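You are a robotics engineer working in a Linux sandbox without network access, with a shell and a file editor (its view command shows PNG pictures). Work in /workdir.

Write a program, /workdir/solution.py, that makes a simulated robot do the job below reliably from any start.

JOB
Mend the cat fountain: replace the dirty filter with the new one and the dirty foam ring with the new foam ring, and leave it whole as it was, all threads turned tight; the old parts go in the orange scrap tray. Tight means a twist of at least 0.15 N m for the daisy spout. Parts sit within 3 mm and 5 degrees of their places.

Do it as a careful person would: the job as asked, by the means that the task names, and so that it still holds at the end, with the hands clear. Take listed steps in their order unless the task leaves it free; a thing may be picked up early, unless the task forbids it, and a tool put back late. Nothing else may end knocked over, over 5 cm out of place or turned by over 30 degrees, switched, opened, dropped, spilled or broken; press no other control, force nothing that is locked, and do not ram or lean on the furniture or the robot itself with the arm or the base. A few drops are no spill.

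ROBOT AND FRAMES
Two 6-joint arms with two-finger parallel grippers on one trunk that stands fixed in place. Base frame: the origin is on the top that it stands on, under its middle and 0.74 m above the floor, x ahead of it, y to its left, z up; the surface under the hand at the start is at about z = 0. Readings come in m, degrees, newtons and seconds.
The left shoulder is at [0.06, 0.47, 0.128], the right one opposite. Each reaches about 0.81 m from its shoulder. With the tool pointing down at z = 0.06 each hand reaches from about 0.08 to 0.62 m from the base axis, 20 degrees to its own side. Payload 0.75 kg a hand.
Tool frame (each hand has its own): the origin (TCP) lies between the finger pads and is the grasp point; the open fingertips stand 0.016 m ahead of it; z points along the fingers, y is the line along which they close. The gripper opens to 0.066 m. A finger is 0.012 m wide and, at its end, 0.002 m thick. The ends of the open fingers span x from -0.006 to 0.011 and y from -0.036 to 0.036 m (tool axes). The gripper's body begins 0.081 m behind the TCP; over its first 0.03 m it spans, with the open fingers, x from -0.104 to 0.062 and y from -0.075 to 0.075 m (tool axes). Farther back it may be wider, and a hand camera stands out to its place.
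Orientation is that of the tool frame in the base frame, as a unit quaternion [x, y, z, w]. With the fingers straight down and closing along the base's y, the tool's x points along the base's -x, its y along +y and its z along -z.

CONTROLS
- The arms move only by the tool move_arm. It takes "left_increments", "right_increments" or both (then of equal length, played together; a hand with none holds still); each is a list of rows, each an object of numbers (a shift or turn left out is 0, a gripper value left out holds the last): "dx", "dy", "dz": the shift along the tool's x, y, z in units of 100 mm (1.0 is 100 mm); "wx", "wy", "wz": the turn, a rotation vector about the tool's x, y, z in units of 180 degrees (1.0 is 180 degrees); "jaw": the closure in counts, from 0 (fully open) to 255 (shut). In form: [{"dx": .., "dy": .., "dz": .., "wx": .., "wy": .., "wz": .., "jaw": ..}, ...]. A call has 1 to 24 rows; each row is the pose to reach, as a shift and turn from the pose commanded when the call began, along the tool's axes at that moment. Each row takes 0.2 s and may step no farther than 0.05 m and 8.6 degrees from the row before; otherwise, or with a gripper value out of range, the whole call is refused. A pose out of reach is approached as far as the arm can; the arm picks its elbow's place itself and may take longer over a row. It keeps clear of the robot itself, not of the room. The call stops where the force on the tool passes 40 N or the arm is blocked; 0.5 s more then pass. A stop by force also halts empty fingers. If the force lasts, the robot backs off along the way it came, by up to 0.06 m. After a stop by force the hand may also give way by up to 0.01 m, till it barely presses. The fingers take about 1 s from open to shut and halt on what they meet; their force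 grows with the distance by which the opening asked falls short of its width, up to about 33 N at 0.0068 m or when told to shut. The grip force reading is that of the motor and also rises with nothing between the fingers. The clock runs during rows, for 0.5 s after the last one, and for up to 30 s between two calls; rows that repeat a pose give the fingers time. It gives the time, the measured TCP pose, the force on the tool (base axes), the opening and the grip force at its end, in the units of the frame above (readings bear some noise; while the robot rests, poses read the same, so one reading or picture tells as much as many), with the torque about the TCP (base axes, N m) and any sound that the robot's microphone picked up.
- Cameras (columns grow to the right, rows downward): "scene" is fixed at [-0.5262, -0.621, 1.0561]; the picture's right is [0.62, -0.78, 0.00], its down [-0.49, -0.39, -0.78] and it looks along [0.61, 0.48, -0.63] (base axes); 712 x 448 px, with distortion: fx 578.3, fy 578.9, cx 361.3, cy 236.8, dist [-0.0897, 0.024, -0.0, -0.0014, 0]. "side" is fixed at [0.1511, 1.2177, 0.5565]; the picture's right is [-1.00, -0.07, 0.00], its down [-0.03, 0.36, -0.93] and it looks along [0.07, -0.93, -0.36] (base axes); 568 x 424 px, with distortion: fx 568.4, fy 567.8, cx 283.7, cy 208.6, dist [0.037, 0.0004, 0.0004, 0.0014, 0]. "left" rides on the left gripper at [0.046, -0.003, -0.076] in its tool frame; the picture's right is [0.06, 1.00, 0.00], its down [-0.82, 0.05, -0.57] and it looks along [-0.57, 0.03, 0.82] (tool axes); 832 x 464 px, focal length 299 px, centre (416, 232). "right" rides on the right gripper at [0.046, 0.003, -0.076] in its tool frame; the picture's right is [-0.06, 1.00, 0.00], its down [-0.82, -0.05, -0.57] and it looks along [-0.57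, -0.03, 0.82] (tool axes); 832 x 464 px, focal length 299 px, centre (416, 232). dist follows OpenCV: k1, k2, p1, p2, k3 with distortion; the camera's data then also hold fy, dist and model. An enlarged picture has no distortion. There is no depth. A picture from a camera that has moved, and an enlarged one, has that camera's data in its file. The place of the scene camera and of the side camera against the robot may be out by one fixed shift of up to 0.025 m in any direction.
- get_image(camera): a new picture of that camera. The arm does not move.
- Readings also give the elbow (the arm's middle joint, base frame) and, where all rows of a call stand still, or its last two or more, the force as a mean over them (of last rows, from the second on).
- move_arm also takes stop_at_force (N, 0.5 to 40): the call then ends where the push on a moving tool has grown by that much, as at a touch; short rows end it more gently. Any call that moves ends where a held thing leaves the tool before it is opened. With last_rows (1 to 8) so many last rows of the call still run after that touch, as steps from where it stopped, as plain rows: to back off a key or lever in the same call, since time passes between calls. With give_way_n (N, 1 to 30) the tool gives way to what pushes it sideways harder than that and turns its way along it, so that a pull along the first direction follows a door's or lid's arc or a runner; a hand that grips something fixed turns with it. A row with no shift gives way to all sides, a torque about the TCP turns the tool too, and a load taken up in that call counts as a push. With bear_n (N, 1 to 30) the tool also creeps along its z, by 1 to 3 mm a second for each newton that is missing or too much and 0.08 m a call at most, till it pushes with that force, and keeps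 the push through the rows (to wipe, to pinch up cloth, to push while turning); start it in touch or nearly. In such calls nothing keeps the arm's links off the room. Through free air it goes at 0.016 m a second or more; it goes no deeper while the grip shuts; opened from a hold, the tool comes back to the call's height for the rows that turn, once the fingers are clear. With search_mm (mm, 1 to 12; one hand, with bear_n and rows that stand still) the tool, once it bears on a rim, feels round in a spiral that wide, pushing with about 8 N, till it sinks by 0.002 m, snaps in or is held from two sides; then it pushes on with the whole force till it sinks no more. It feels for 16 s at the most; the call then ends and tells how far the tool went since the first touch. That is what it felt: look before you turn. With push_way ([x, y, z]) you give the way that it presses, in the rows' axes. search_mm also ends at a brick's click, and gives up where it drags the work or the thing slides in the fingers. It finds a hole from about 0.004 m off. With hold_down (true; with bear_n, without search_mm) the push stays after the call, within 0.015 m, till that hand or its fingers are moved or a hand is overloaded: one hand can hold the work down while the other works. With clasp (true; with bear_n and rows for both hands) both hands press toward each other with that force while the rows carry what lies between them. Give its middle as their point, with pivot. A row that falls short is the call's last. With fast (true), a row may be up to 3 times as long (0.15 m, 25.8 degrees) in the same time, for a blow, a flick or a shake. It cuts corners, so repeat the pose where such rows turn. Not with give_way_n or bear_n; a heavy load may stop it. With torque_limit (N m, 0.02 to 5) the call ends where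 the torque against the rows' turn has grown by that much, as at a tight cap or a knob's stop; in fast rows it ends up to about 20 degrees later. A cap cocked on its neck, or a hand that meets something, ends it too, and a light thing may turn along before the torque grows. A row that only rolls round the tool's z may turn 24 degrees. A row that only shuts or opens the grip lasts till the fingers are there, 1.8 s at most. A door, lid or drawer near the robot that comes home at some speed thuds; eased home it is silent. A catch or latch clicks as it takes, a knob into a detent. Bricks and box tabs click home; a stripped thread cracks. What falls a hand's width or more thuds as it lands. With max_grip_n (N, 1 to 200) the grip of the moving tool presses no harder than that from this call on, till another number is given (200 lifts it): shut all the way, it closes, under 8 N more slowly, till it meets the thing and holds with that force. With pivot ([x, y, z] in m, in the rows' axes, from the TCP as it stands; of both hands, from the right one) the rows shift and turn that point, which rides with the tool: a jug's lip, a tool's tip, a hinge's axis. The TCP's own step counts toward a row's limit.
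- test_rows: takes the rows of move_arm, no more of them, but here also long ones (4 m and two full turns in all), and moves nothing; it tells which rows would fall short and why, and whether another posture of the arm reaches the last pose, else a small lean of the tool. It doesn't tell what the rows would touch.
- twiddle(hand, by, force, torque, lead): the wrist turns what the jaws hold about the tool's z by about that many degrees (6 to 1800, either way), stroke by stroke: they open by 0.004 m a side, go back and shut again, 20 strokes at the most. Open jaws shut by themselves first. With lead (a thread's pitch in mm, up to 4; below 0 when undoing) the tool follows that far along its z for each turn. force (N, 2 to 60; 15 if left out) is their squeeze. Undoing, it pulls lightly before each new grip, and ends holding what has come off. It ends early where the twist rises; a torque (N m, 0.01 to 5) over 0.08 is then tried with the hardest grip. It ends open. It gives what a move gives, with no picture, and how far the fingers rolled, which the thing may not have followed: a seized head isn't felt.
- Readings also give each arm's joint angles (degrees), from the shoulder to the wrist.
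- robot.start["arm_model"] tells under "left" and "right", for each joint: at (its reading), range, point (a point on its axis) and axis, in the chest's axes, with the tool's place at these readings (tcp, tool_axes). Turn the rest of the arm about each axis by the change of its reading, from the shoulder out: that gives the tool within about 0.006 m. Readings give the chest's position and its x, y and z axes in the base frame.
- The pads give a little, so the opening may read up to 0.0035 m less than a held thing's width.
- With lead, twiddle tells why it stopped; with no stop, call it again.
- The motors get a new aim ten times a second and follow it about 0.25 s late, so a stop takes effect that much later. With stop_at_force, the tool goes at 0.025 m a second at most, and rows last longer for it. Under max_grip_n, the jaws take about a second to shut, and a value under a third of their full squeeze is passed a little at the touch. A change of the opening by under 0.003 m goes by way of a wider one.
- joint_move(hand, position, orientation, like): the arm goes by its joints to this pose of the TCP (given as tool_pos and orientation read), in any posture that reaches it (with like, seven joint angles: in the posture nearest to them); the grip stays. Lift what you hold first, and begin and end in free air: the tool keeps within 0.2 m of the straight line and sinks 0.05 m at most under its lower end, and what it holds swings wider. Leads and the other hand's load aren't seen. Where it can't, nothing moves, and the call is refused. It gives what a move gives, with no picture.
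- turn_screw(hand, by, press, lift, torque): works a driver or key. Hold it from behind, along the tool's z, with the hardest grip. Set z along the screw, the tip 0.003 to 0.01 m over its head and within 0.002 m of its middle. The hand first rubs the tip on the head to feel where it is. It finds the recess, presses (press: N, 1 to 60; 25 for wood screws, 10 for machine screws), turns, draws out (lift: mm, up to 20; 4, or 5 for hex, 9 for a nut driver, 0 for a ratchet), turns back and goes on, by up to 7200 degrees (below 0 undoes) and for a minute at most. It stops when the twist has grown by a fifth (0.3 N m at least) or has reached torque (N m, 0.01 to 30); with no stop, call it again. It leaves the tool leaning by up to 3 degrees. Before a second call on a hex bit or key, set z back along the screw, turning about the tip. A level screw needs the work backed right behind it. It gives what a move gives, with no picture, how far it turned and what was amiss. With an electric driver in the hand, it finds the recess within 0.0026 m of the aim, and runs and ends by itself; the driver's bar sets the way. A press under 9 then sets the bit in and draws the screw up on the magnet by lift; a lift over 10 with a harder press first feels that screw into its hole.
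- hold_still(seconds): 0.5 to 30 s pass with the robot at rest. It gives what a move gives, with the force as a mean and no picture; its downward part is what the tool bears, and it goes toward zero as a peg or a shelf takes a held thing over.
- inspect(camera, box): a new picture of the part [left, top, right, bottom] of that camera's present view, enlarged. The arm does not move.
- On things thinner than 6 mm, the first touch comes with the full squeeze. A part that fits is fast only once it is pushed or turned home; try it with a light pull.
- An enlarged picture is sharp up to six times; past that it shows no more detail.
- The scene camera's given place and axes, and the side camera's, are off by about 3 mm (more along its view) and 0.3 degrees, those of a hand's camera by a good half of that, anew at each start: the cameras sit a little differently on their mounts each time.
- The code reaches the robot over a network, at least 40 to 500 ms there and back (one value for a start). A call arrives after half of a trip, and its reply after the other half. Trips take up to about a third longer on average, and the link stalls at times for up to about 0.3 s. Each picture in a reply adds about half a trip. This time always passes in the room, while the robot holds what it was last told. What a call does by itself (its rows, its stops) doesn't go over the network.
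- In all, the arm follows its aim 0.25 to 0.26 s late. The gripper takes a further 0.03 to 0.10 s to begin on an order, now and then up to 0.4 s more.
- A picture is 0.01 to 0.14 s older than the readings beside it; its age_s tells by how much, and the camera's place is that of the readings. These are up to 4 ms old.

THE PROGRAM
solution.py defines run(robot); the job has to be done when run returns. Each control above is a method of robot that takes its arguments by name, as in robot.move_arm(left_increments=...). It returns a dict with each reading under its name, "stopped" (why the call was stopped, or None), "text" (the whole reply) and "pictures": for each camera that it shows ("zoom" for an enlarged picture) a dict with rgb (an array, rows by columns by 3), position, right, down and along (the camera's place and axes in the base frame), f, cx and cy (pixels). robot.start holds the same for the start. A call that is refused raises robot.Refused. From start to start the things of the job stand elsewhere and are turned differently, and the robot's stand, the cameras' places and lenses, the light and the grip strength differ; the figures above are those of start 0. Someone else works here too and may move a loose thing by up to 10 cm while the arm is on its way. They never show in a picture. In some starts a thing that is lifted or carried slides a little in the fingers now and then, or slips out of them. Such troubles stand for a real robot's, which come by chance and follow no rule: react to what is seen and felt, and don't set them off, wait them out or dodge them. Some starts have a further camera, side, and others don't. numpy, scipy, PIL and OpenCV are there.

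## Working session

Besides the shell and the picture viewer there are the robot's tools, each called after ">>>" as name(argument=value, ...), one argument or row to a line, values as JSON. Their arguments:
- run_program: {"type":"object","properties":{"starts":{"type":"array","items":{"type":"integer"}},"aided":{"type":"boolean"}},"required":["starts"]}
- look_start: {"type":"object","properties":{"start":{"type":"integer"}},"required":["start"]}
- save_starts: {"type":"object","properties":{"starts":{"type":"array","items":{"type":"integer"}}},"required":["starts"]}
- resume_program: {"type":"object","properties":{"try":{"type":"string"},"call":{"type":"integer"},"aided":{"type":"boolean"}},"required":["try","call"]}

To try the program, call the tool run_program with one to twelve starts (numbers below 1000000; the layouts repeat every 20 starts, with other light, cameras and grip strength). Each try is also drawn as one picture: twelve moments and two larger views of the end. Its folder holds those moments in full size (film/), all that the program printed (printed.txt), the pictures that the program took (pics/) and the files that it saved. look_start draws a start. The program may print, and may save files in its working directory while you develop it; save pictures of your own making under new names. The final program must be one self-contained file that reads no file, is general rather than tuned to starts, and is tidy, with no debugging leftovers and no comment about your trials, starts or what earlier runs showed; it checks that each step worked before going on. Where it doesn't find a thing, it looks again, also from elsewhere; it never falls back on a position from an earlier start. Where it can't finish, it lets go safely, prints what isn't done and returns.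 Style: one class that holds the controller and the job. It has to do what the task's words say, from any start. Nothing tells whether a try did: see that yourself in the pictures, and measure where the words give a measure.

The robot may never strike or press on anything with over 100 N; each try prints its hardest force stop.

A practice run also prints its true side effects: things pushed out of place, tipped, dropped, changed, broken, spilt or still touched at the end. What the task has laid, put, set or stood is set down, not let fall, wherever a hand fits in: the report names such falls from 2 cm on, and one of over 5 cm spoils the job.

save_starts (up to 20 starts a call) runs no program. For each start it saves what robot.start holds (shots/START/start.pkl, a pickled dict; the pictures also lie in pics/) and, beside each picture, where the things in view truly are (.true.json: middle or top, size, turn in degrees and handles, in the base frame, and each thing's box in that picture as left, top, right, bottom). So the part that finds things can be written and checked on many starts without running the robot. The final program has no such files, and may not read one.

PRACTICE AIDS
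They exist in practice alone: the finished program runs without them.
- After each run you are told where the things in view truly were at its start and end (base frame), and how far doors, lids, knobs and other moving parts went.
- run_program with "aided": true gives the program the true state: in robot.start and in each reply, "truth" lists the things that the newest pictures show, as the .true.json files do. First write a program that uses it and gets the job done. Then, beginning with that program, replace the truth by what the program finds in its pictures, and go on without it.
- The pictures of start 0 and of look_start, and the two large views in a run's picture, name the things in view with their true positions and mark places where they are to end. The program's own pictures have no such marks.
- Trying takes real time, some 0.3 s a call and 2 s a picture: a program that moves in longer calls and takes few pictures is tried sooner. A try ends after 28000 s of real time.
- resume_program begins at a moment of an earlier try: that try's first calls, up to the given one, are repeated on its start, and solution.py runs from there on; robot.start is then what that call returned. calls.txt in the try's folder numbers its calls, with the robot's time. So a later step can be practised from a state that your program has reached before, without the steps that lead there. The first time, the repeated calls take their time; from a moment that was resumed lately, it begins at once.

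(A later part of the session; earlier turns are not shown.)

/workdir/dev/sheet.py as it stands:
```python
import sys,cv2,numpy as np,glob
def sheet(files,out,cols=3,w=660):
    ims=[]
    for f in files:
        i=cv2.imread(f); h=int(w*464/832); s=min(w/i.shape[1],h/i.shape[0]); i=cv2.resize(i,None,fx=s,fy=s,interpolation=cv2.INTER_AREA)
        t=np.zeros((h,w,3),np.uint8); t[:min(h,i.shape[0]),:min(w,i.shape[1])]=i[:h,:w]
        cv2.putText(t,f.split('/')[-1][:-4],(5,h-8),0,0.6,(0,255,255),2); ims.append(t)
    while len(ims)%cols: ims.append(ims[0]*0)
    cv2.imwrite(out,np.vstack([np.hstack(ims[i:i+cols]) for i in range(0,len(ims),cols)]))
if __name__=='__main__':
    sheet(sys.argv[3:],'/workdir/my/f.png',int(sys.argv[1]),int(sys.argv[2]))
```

```bash
cd /workdir; md5sum solution.py dev/cand_057.py; ls; cat dev/tail.sh; ls -d */057* 2>/dev/null | head -20
```

```text
d8fb5f5d172f0a060ee3cbae23980d82  solution.py
d8fb5f5d172f0a060ee3cbae23980d82  dev/cand_057.py
dev
my
pics
runs
shots
solution.py
start0
#!/bin/bash
# the last N hand pictures of some runs on one sheet
N=$1; shift; cd /workdir; python dev/sheet.py 10 190 $(for r in "$@"; do ls runs/$r/pics/*_{left,right}.png | sort -t/ -k4 -n | tail -n $N; done)
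runs/057_start528
runs/057_start529
runs/057_start530
runs/057_start531
runs/057_start532
runs/057_start533
runs/057_start534
runs/057_start535
runs/057_start536
runs/057_start537
```

```bash
cd /workdir; dev/tail.sh 30 057_start529 057_start532 057_start537; ls runs/057_start529; cat runs/057_start529/printed.txt; tail -n 30 runs/057_start529/calls.txt | cut -c1-250; wc solution.py
```

```text
calls.txt
film
film.png
pics
printed.txt
solution.py
Trying again: the fingers cannot get round the new foam ring.
The fountain is mended and the old parts are in the tray.
927 1536.0 s move_arm
928 1537.3 s move_arm
929 1538.5 s move_arm
930 1540.0 s hold_still
931 1540.4 s get_image
932 1543.3 s move_arm
933 1545.0 s move_arm
934 1546.3 s move_arm
935 1552.3 s move_arm
936 1553.4 s move_arm
937 1561.7 s move_arm
938 1562.9 s move_arm
939 1568.2 s move_arm
940 1569.3 s move_arm
941 1570.8 s hold_still
942 1571.9 s move_arm
943 1573.3 s hold_still
944 1574.4 s move_arm
945 1575.8 s hold_still
946 1577.0 s move_arm
947 1578.4 s hold_still
948 1579.5 s move_arm
949 1580.9 s hold_still
950 1582.4 s move_arm
951 1583.7 s move_arm
952 1585.1 s hold_still
953 1585.5 s get_image
954 1587.1 s move_arm
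955 1592.5 s move_arm
956 1593.7 s move_arm
  1853  12246 104903 solution.py
```

View /workdir/my/f.png

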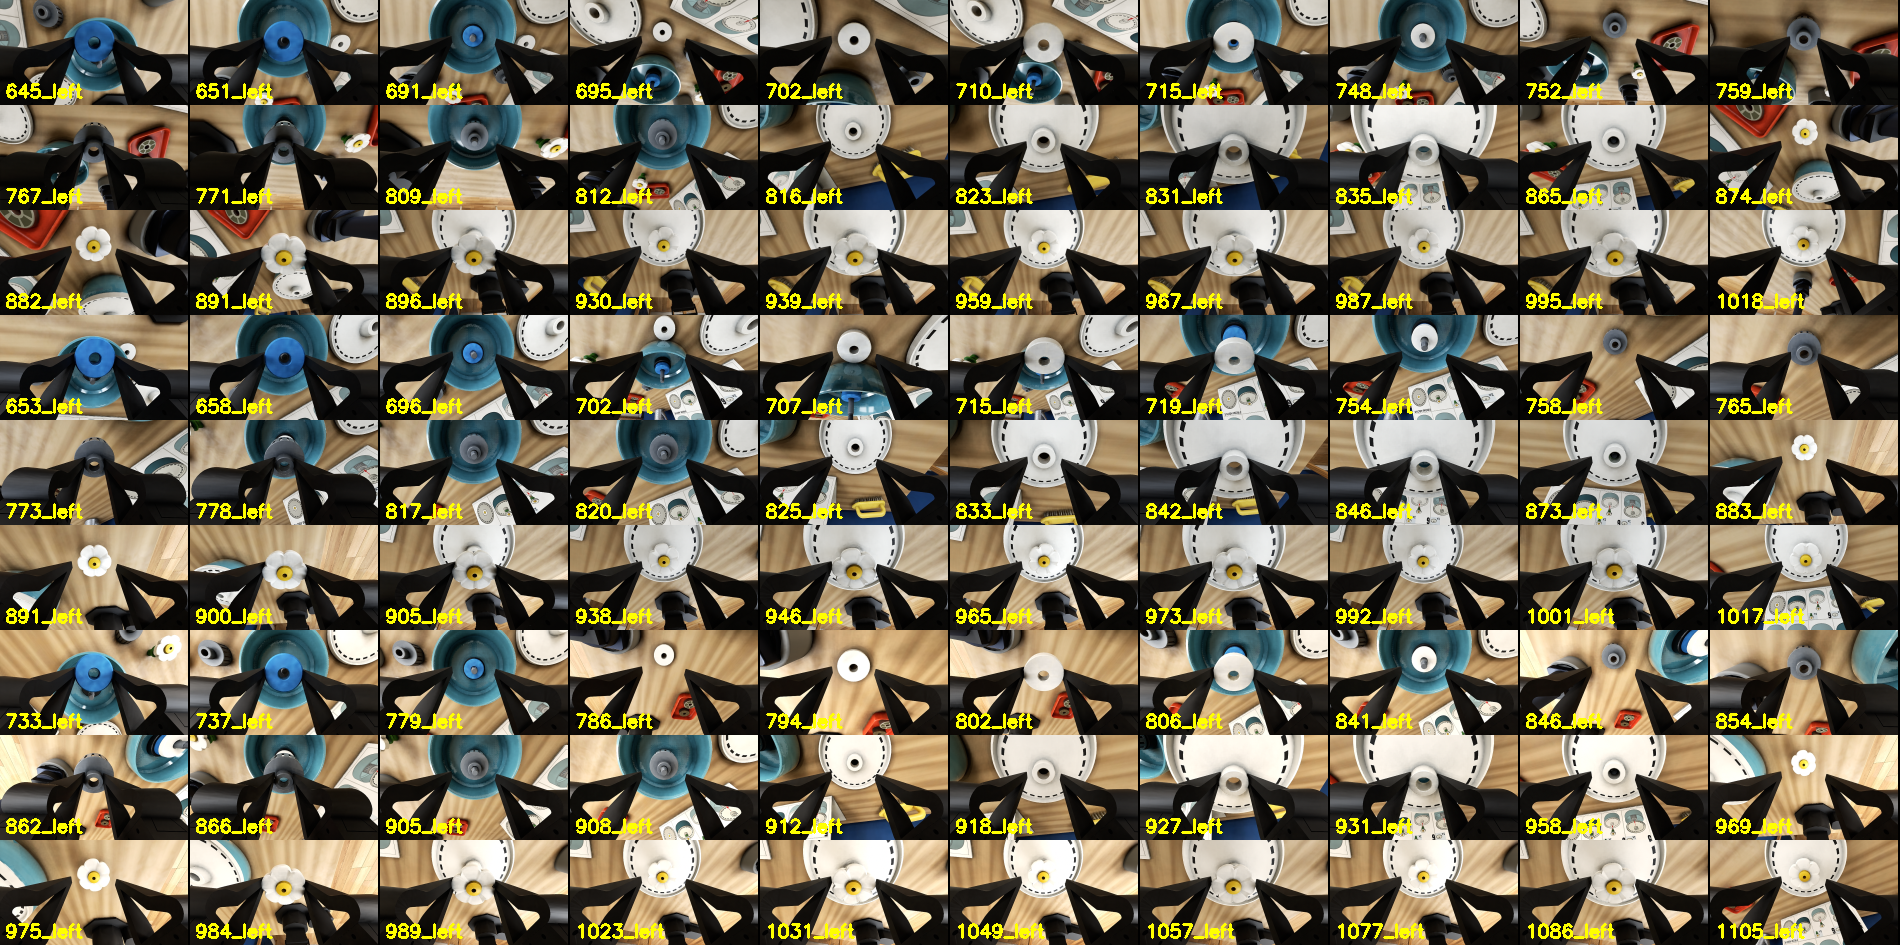

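View /workdir/runs/057_start531/film.png

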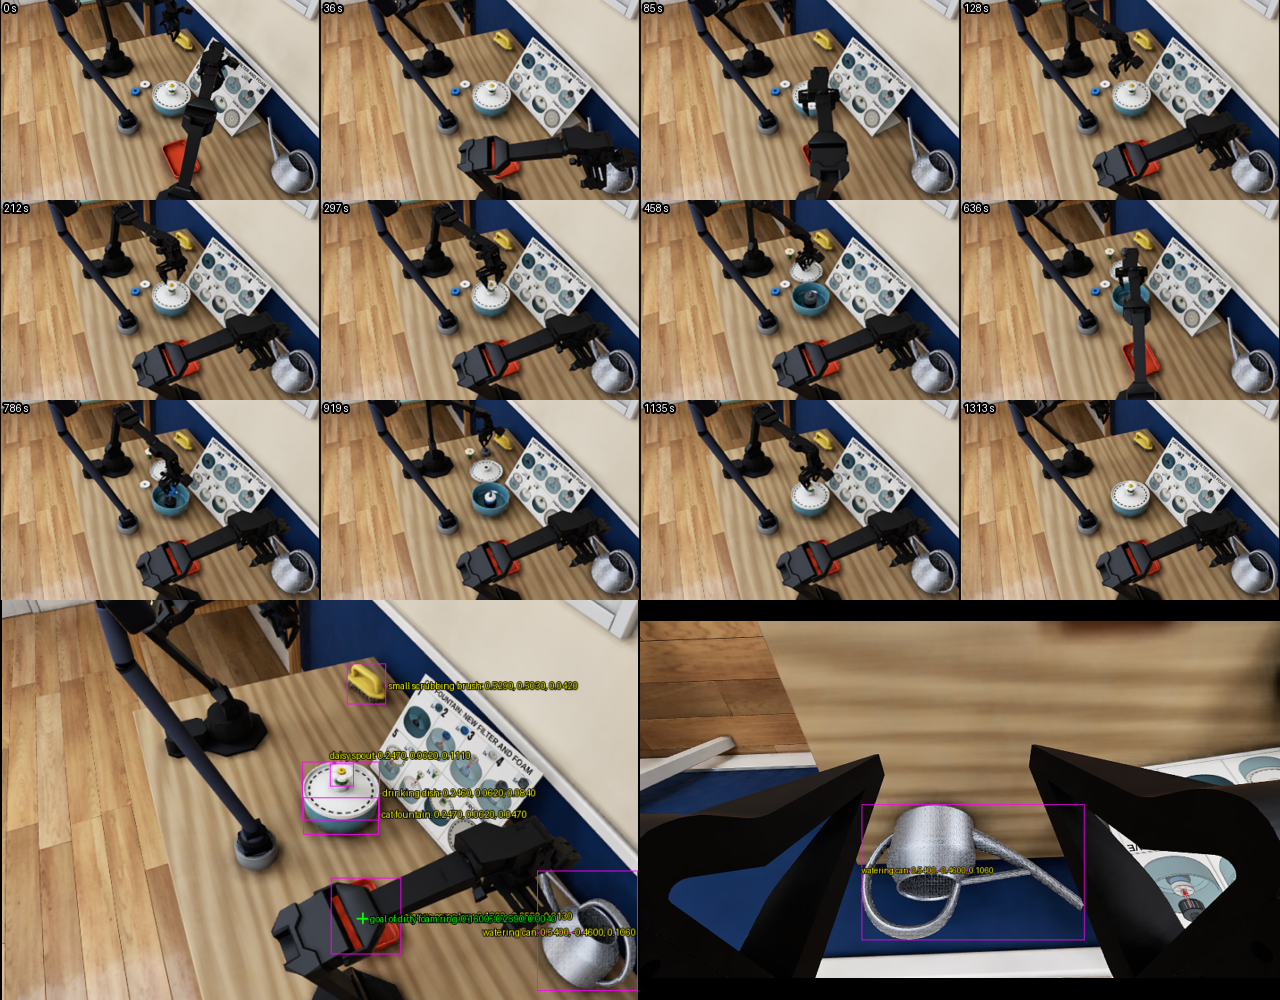

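```bash
cd /workdir; grep -n "    def " solution.py | sed -n 1,200p | awk '{printf "%s ", $0} END {print ""}' | sed 's/    def //g' | cut -c1-6000; grep -n "def tighten\|def screw\|def twist" solution.py
```

```text
89:__init__(self, robot): 105:turn(vector): 109:turn_of(matrix): 113:heading(angle): 117:angle_of(vector): 120:downward(self, yaw, pitch=0.0, roll=0.0): 125:compose(pose, inner): 129:inverse(pose): 132:aligned(self, axes, direction): 139:lean_of(pose): 142:new_arm(self, hand): 157:chain(self, hand, q): 168:solve(self, hand, place, tool, q=None): 185:joints_for(self, hand, place, tool, near=None, spare=2 * DEG): 195:joints(self, hand): 202:pose(self, hand): 206:yaw(self, hand): 209:wrist(self, hand): 213:bearing(self, hand, place): 216:by_nearness(self, place): 219:to_body(self, hand, place): 223:gap(self, hand): 228:call(self, control, **arguments): 237:rows(self, hand, commands): 250:send(self, hand, commands, **options): 271:drive(self, hand, path, fade=0): 285:back_away(self, hand): 291:grips(self, hand, name): 294:check_grip(self, hand): 299:goal(self, hand, place, tool): 307:shares(steps, eased=True): 313:line(self, hand, place, tool, step, eased=True): 327:sweep(self, hand, place, tool, step): 341:move(self, hand, place, tool, step=0.03): 344:swing(self, hand, place, tool, step=0.04): 347:settle(self, hand, place, tool, within=0.0008, path=None): 362:glide(self, hand, place, tool, stride=0.015, pace=0.004): 387:sinking(self, hand): 392:bear(self, hand, depth=0.0): 398:roll(self, hand, angle, lead=0.0, step=20 * DEG, **options): 404:set_fingers(self, hand, opening, force=200): 411:picture_axes(picture): 414:camera_pose(self, hand, q, offsets, mount_error): 419:snapshot(self, hand): 429:look(self, hand): 438:place_view(self, view): 445:project(view, points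): 450:on_level(view, pixels, z): 459:dark_spots(rgb): 480:dash_points(self, foot, angles): 483:find_dashes(self, view, foot): 504:match_dashes(self, view, spots, chosen, foot, fewest): 510:    shifted(x): 514:    spokes(x): 517:    misses(x, angles): 542:fit_arm(self, hand, sightings): 550:    misfit(x): 563:viewpoint(self, hand, target, side, back, z, pitch=0.0, roll=0.0): 572:calibrate(self, hand, centre, views): 597:balance_on_dish(self, hand, sightings): 607:reconcile(self, dishes): 609:    seen(hand, turn): 613:    misfit(turns): 626:new_part(self, profile, marks, face, flank=(0, 0, 0), fine=(), zone=(0, 99, -1), **facts): 652:toppled(pose): 655:resting(self, name, spot, axes): 661:distance(self, name, pose, points): 669:finger_points(gap, side): 672:prepare(self, view): 690:sample(image, pixels): 695:in_sight(self, view, points, solids): 704:contour(self, view, name, pose, others): 711:drawn(self, view, pose, points): 716:snap(self, view, name, pose, reach, others): 730:edge_offsets(self, view, pixels, normals, window): 746:fit_part(self, views, name, pose, spread, others, windows): 753:    posed(x): 757:    pixels_at(x, view, points): 787:chroma(colours): 792:likeness(self, own, colours): 799:likeness_at(self, view, name, pose, others): 809:solids(self, *leave_out): 812:best_fit(self, views, name, guesses, reach): 824:flatten(self, view, image, centre, reach, z, cell): 830:colour_spots(self, view, name, colour, centre, reach, count): 842:ways_to_lie(self, view, name, pixel, flat): 856:ways_to_topple(self, view, name, pixel): 869:has_room(self, name, pose): 878:spot_part(self, views, name, centre, reach, flat=False, toppled=False): 890:look_round(self, hand, radius=0.22, sides=(-20, 15, 48, 78), pitch=0.0): 899:look_all_over(self): 907:find_fountain(self, views):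 920:survey(self): 943:map_points(): 946:bare_table(self, view, wood): 953:map_room(self, views): 971:room_at(self, points): 976:blocked(self, points): 980:hand_fits(self, place, tool): 983:see_tray(self, views): 1012:in_front(self, view, points): 1023:spot_in_any(self, views, name): 1036:hand_points(opening): 1047:tray_distance(self, points): 1053:crowding(self, name, points, place, tool): 1065:reaches(self, hand, place, tool): 1076:easiest(self, hand, name, opening, choices): 1093:overhead(self, hand, place): 1100:lean_for(self, hand, place): 1108:choose_spot(self, name, hands): 1131:route(self, hand, place, tool): 1143:rise(self, hand): 1152:travel(self, hand, place, tool, within=None): 1163:park(self, hand): 1175:use(self, hand): 1182:put_bowl(self, centre): 1191:note(self, name, pose): 1195:by_the_bowl(self, name): 1198:find_rim(self, view, reach): 1213:see_bowl(self, view, reach=0.0): 1227:see(self, views, name, centre, reach=0.0): 1248:see_held(self, hand): 1264:slant(self, hand): 1268:holds_well(self, hand): 1271:circle(self, centre): 1283:see_in_pairs(self, views, name, centre, toppled=False): 1291:search(self, name): 1317:tray_views(self, hand): 1328:find_tray(self, hand): 1342:opening_for(self, name): 1345:caught(self, name): 1351:on_edge(self, name): 1354:grasp_pose(self, name, tool): 1361:upright_grasps(self, hand, name, lean): 1377:toppled_grasps(self, name): 1385:plan_grasp(self, hand, name, lean): 1394:view_grasp(self, hand, name, place, tool): 1410:works_up(self, name): 1419:steady_bowl(self, hand): 1432:approach(self, hand, name, lean): 1458:straddle(self, hand, name, place, tool): 1462:close_on(self, hand, name): 1470:pull(self, hand): 1476:ease_out(self, hand, name): 1492:pick(self, hand, name, lean): 1518:carrying_pose(self, hand, foot, yaw): 1526:plan_setting(self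, hand, foot): 1532:lower(self, hand, foot, yaw, start): 1539:release(self, hand): 1551:set_down(self, hand, foot): 1565:lean_between(self, hand, name, goal): 1570:set_aside(self, name, hands=None): 1580:fetch(self, name, goal): 1597:fountain_below(self, hand): 1604:regrip_spout(self, hand, wrist, foot): 1618:unscrew(self, hand): 1642:twist(self, hand): 1645:tighten(self, hand, idle): 1656:screw(self, hand): 1681:in_tray(self, name): 1684:tray_place(self, name): 1690:scrap(self, name): 1703:slip_on(self, hand): 1735:seated(self, view, name, slack=0.004): 1748:mount(self, name): 1768:gather(self): 1774:take_out(self, name): 1778:recover(self, hand, name): 1792:free_hands(self): 1805:attempt(self, step, *arguments): 1818:plan(self): 1823:steps(self): 1831:withdraw(self): 1839:mend(self): 
1642:    def twist(self, hand):
1645:    def tighten(self, hand, idle):
1656:    def screw(self, hand):
```

```bash
cd /workdir; sed -n 1595,1702p solution.py; python dev/sheet.py 6 300 $(ls runs/057_start531/pics/*_right.png | sort -t/ -k4 -n | tail -n 24)
```

```text
    # ---------------------------------------------------------------- the spout's thread

    def fountain_below(self, hand):
        """Measure the closed fountain, which should stand right under the hand. Gives its place."""
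        self.see_bowl(self.look(hand))
        if np.linalg.norm((self.poses[BOWL][0] - self.pose(hand)[0])[:2]) > 0.015:
            raise Trouble("the fountain is no longer under the hand")
        return self.poses[BOWL][0]

    def regrip_spout(self, hand, wrist, foot):
        """Take hold of the spout, whose foot is at this height, at this wrist angle.
        The open fingers turn above the spout, where they cannot catch on its petals."""
        part, (place, tool) = self.parts[SPOUT], self.pose(hand)
        hover, grip = UP * (foot + part.height + 0.03), UP * (foot + part.grip)
        self.bear(hand)
        self.glide(hand, place * [1, 1, 0] + hover, tool)
        self.roll(hand, wrist - self.wrist(hand))
        tool = self.downward(self.yaw(hand))
        self.settle(hand, self.fountain_below(hand) + hover, tool, within=0.0012)
        self.straddle(hand, SPOUT, self.poses[BOWL][0] + grip, tool)
        self.settle(hand, self.fountain_below(hand) + grip, tool)
        self.close_on(hand, SPOUT)

    def unscrew(self, hand):
        """Turn the spout, which stands between the open fingers, until it lifts without the fountain."""
        part = self.parts[SPOUT]
        for stroke in range(7):
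            self.regrip_spout(hand, WRIST_END, min(part.seat + stroke * THREAD_LEAD * WRIST_END / np.pi, THREAD_START))
            if stroke == 0:
                self.bear(hand, 0.002)
                self.roll(hand, -20 * DEG, step=4 * DEG)
            self.bear(hand)
            stopped = self.roll(hand, -WRIST_END - self.wrist(hand), THREAD_LEAD, step=8 * DEG)
            if stopped:
                raise Trouble(f"the spout does not turn freely ({stopped})")
            if stroke >= 3:
                place, tool = self.pose(hand)
                self.glide(hand, place + UP * 0.008, tool, stride=0.004)
                dish = self.find_dashes(self.look(hand), self.poses[DISH][0])
                if dish and dish.pose[0][2] - self.parts[DISH].radius * self.lean_of(dish.pose) < self.parts[DISH].seat + 0.003:
                    self.poses[SPOUT] = (self.pose(hand)[0] - UP * part.grip, np.eye(3))
                    return
                self.glide(hand, place, tool, stride=0.003)
                self.bear(hand)
            self.set_fingers(hand, OPEN)
        raise Trouble("the spout does not come off")

    def twist(self, hand):
        return self.state[hand + "_moment"][2]

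    def tighten(self, hand, idle):
        """Turn on in small steps. Gives whether the twist has risen to tight."""
        for step in range(30):
            if self.wrist(hand) > WRIST_END + 8 * DEG or (step > 14 and self.twist(hand) - idle < 0.06):
                break
            self.roll(hand, 1.5 * DEG)
            self.call("hold_still", seconds=0.5)
            if self.twist(hand) - idle > TWIST:
                return True
        return False

    def screw(self, hand):
        """Turn the spout, which is held on the riser's tip, until it is tight; then open the fingers."""
        turned, twists = 0.0, []
        while turned < 6 * 2 * np.pi:
            if self.wrist(hand) > WRIST_END - 15 * DEG:
                self.bear(hand)
                self.set_fingers(hand, OPEN)
                self.regrip_spout(hand, -WRIST_END, max(THREAD_START - THREAD_LEAD * turned / (2 * np.pi), self.parts[SPOUT].seat))
            reach = np.linalg.norm(self.pose(hand)[0][:2] - self.arms[hand].shoulder)
            self.bear(hand, 0.002 if turned < 400 * DEG else 0.001 if turned < 700 * DEG else 0.002 * (reach / 0.3) ** 2)
            before, step = self.wrist(hand), (7 if turned < 700 * DEG else 3.5) * DEG
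            stopped = self.roll(hand, min(WRIST_END - before, 23 * step), THREAD_LEAD, step, torque_limit=0.12)
            turned += self.wrist(hand) - before
            if not stopped:
                twists.append(self.twist(hand))
            elif self.tighten(hand, np.median(twists or [0.05])):
                self.set_fingers(hand, OPEN)
                if turned < 600 * DEG:
                    raise Trouble("the spout jams before it is home")
                return
        self.set_fingers(hand, OPEN)
        raise Trouble("the spout's thread does not catch")

    # ---------------------------------------------------------------- the job

    def in_tray(self, name):
        return (np.abs((self.poses[name][0] - self.tray[0]) @ self.tray[1]) < [*(TRAY_HALF - 0.02), 0.025]).all()

    def tray_place(self, name):
        """The end of the tray that is farther from the other old part, else the one nearer to the fountain."""
        ends = [self.tray[0] + way * 0.034 * self.tray[1][:, 0] for way in (-1, 1)]
        others = [self.poses[other][0] for other in (OLD_FILTER, OLD_FOAM) if other != name and self.in_tray(other)]
        return max(ends, key=lambda end: np.linalg.norm(end - others[0]) if others else -np.linalg.norm(end - self.poses[BOWL][0]))

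    def scrap(self, name):
        """Put an old part in the tray."""
        if self.tray is None:
            self.find_tray(self.main)
        if not self.in_tray(name) or name in self.fallen:
            self.fallen.discard(name)
            hand = self.fetch(name, self.tray_place(name))
            self.find_tray(hand)
            self.set_down(hand, self.tray_place(name))
            self.find_tray(hand)
        if not self.in_tray(name):
            raise Trouble(f"the {name} is not in the tray")
```

View /workdir/my/f.png

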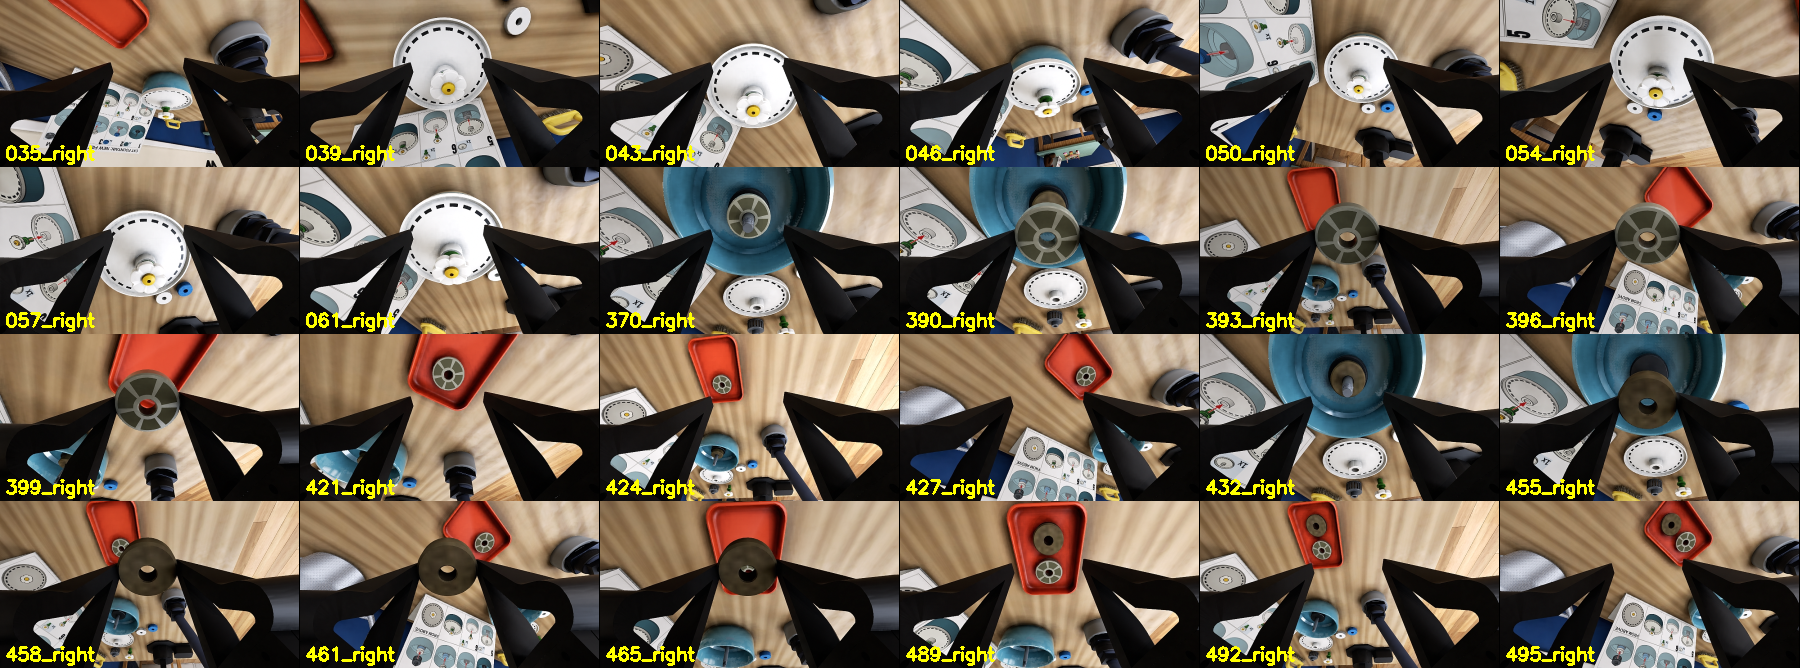

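```bash
cd /workdir; grep -n "^TWIST\|^THREAD\|^WRIST_END" solution.py; sed -n 398,409p solution.py; tail -n 32 runs/057_start535/calls.txt | tr '\n' ';'
cat > solution.py <<'EOF'
def run(robot):
    def show(tag, r):
        print(tag, [round(v, 3) for v in r["left_moment"]], [round(v, 3) for v in r["right_moment"]], round(r["left_finger_gap"], 4), round(r["right_finger_gap"], 4), r["left_joint angles"][-1], r["right_joint angles"][-1], r["left_tool_pos"])
    r = robot.start
    show("start", r)
    hand = "left" if r["left_finger_gap"] < r["right_finger_gap"] else "right"
    show("still", robot.hold_still(seconds=1.0))
    robot.move_arm(**{hand + "_increments": [{"jaw": 0}] * 6})
    show("open", robot.hold_still(seconds=1.0))
    for i in range(3):
        robot.move_arm(**{hand + "_increments": [{"wz": 1.5 / 180}]})
        show("idle", robot.hold_still(seconds=0.5))
EOF
```

```text
    def roll(self, hand, angle, lead=0.0, step=20 * DEG, **options):
        """Turn the wrist, clockwise from above, sinking by lead for each full turn. Gives the reason for a stop, if any."""
        arm = self.arms[hand]
        turn = (np.eye(6)[5] * arm.clockwise + self.sinking(hand) * lead / (2 * np.pi)) * angle
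        return self.send(hand, np.linspace(arm.command, arm.command + turn, int(np.ceil(abs(angle) / step)) + 1)[1:], **options)

    def set_fingers(self, hand, opening, force=200):
        jaw = int(round(255 * np.clip(1 - opening / OPEN, 0, 1)))
        self.call("move_arm", **{hand + "_increments": [{"jaw": jaw}] * 2}, max_grip_n=force)

    # ---------------------------------------------------------------- cameras

1150 1800.5 s move_arm;1151 1801.7 s hold_still;1152 1802.0 s get_image;1153 1804.7 s move_arm;1154 1805.9 s move_arm;1155 1807.0 s move_arm;1156 1808.2 s move_arm;1157 1809.4 s move_arm;1158 1810.4 s move_arm;1159 1811.7 s hold_still;1160 1812.0 s get_image;1161 1814.6 s move_arm;1162 1816.2 s move_arm;1163 1817.2 s move_arm;1164 1825.8 s move_arm;1165 1826.8 s move_arm;1166 1831.1 s move_arm;1167 1832.1 s move_arm;1168 1833.4 s hold_still;1169 1834.4 s move_arm;1170 1835.7 s hold_still;1171 1836.7 s move_arm;1172 1838.0 s hold_still;1173 1839.0 s move_arm;1174 1840.2 s hold_still;1175 1841.6 s move_arm;1176 1842.8 s move_arm;1177 1844.1 s hold_still;1178 1844.4 s get_image;1179 1845.8 s move_arm;1180 1849.2 s move_arm;1181 1850.2 s move_arm;
```

>>> resume_program(
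  try="057_start529",
  call=949,
)

```text
start 529: the program ran to its end; ended at 1595 s after 9 calls; force stops 0; side effects: none; picture: runs/058_start529/film.png
truly, at the start (base frame, m): cat fountain middle [0.147, 0.183, 0.047], turned -67.0 degrees; drinking dish middle [0.147, 0.183, 0.084], turned -67.0 degrees; daisy spout middle [0.147, 0.183, 0.111], turned -67.0 degrees; orange scrap tray top [0.196, -0.126, 0.004], turned -156.0 degrees; watering can middle [0.49, -0.51, 0.106], turned -90.0 degrees; small scrubbing brush middle [0.479, 0.453, 0.042], turned -75.0 degrees; orange scrap tray middle [0.196, -0.126, 0.013], turned -156.0 degrees
truly, at the end (base frame, m): cat fountain middle [0.151, 0.189, 0.047], turned -65.0 degrees; drinking dish middle [0.151, 0.188, 0.084], turned -65.0 degrees; daisy spout middle [0.151, 0.189, 0.111], turned 33.0 degrees; dirty filter middle [0.23, -0.109, 0.011], turned -25.0 degrees; dirty foam ring middle [0.165, -0.133, 0.013], turned -106.0 degrees; orange scrap tray top [0.2, -0.122, 0.004], turned -156.0 degrees; watering can middle [0.49, -0.51, 0.106], turned -90.0 degrees; orange scrap tray middle [0.2, -0.122, 0.013], turned -156.0 degrees; leaflet middle [0.451, -0.025, 0.133], turned -98.0 degrees; small scrubbing brush middle [0.479, 0.453, 0.042], turned -75.0 degrees
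start [0.27, -0.01, 0.36] [-0.02, 0.0, 0.01] 0.0532 0.0659 -53.3 2.6 [0.1456, 0.1789, 0.1368]
still [0.32, 0.16, 0.26] [0.0, -0.01, 0.04] 0.0532 0.0659 -53.6 2.6 [0.1456, 0.1789, 0.1368]
open [-0.21, -0.16, -0.02] [-0.02, -0.01, -0.01] 0.066 0.0659 -55.2 2.6 [0.1456, 0.1791, 0.1369]
idle [-0.1, -0.08, 0.01] [0.01, -0.02, -0.01] 0.066 0.0659 -55.9 2.6 [0.1452, 0.1785, 0.1368]
idle [-0.05, -0.15, 0.01] [0.03, -0.01, -0.02] 0.066 0.0659 -58.0 2.6 [0.1452, 0.1786, 0.1367]
idle [-0.03, -0.13, -0.01] [-0.04, 0.0, -0.01] 0.066 0.0659 -59.3 2.6 [0.1452, 0.1787, 0.1367]
```

```bash
cd /workdir; cp solution.py dev/t_twist.py; cp dev/cand_057.py solution.py; md5sum solution.py
```

```text
d8fb5f5d172f0a060ee3cbae23980d82  solution.py
```

```bash
cd /workdir; cmp solution.py runs/057_start528/solution.py && echo "same file as the last batch"; python -c "import solution; print(solution.TWIST, solution.run)"; grep -n "open(\|truth\|pickle\|imwrite" solution.py; for r in runs/057_*; do echo "$r: $(tr '\n' ' ' < $r/printed.txt | cut -c1-420)"; done; rm -rf __pycache__
```

```text
same file as the last batch
0.25 <function run at 0x7fe4e3895620>
runs/057_start528: Trying again: the cage is no longer under the hand. The fountain is mended and the old parts are in the tray. 
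runs/057_start529: Trying again: the fingers cannot get round the new foam ring. The fountain is mended and the old parts are in the tray. 
runs/057_start530: The fountain is mended and the old parts are in the tray. 
runs/057_start531: The fountain is mended and the old parts are in the tray. 
runs/057_start532: The fountain is mended and the old parts are in the tray. 
runs/057_start533: Trying again: the cage is no longer under the hand. The fountain is mended and the old parts are in the tray. 
runs/057_start534: The fountain is mended and the old parts are in the tray. 
runs/057_start535: Trying again: the daisy spout is no longer under the hand. The fountain is mended and the old parts are in the tray. 
runs/057_start536: Trying again: the new foam ring is stuck fast on the bowl's wall. Trying again: the new foam ring is stuck fast on the bowl's wall. Trying again: the new foam ring is stuck fast on the bowl's wall. Trying again: the new foam ring is stuck fast on the bowl's wall. Trying again: the new foam ring is stuck fast on the bowl's wall. Trying again: the new foam ring is stuck fast on the bowl's wall. Trying again: the new fo
runs/057_start537: The fountain is mended and the old parts are in the tray. 
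```

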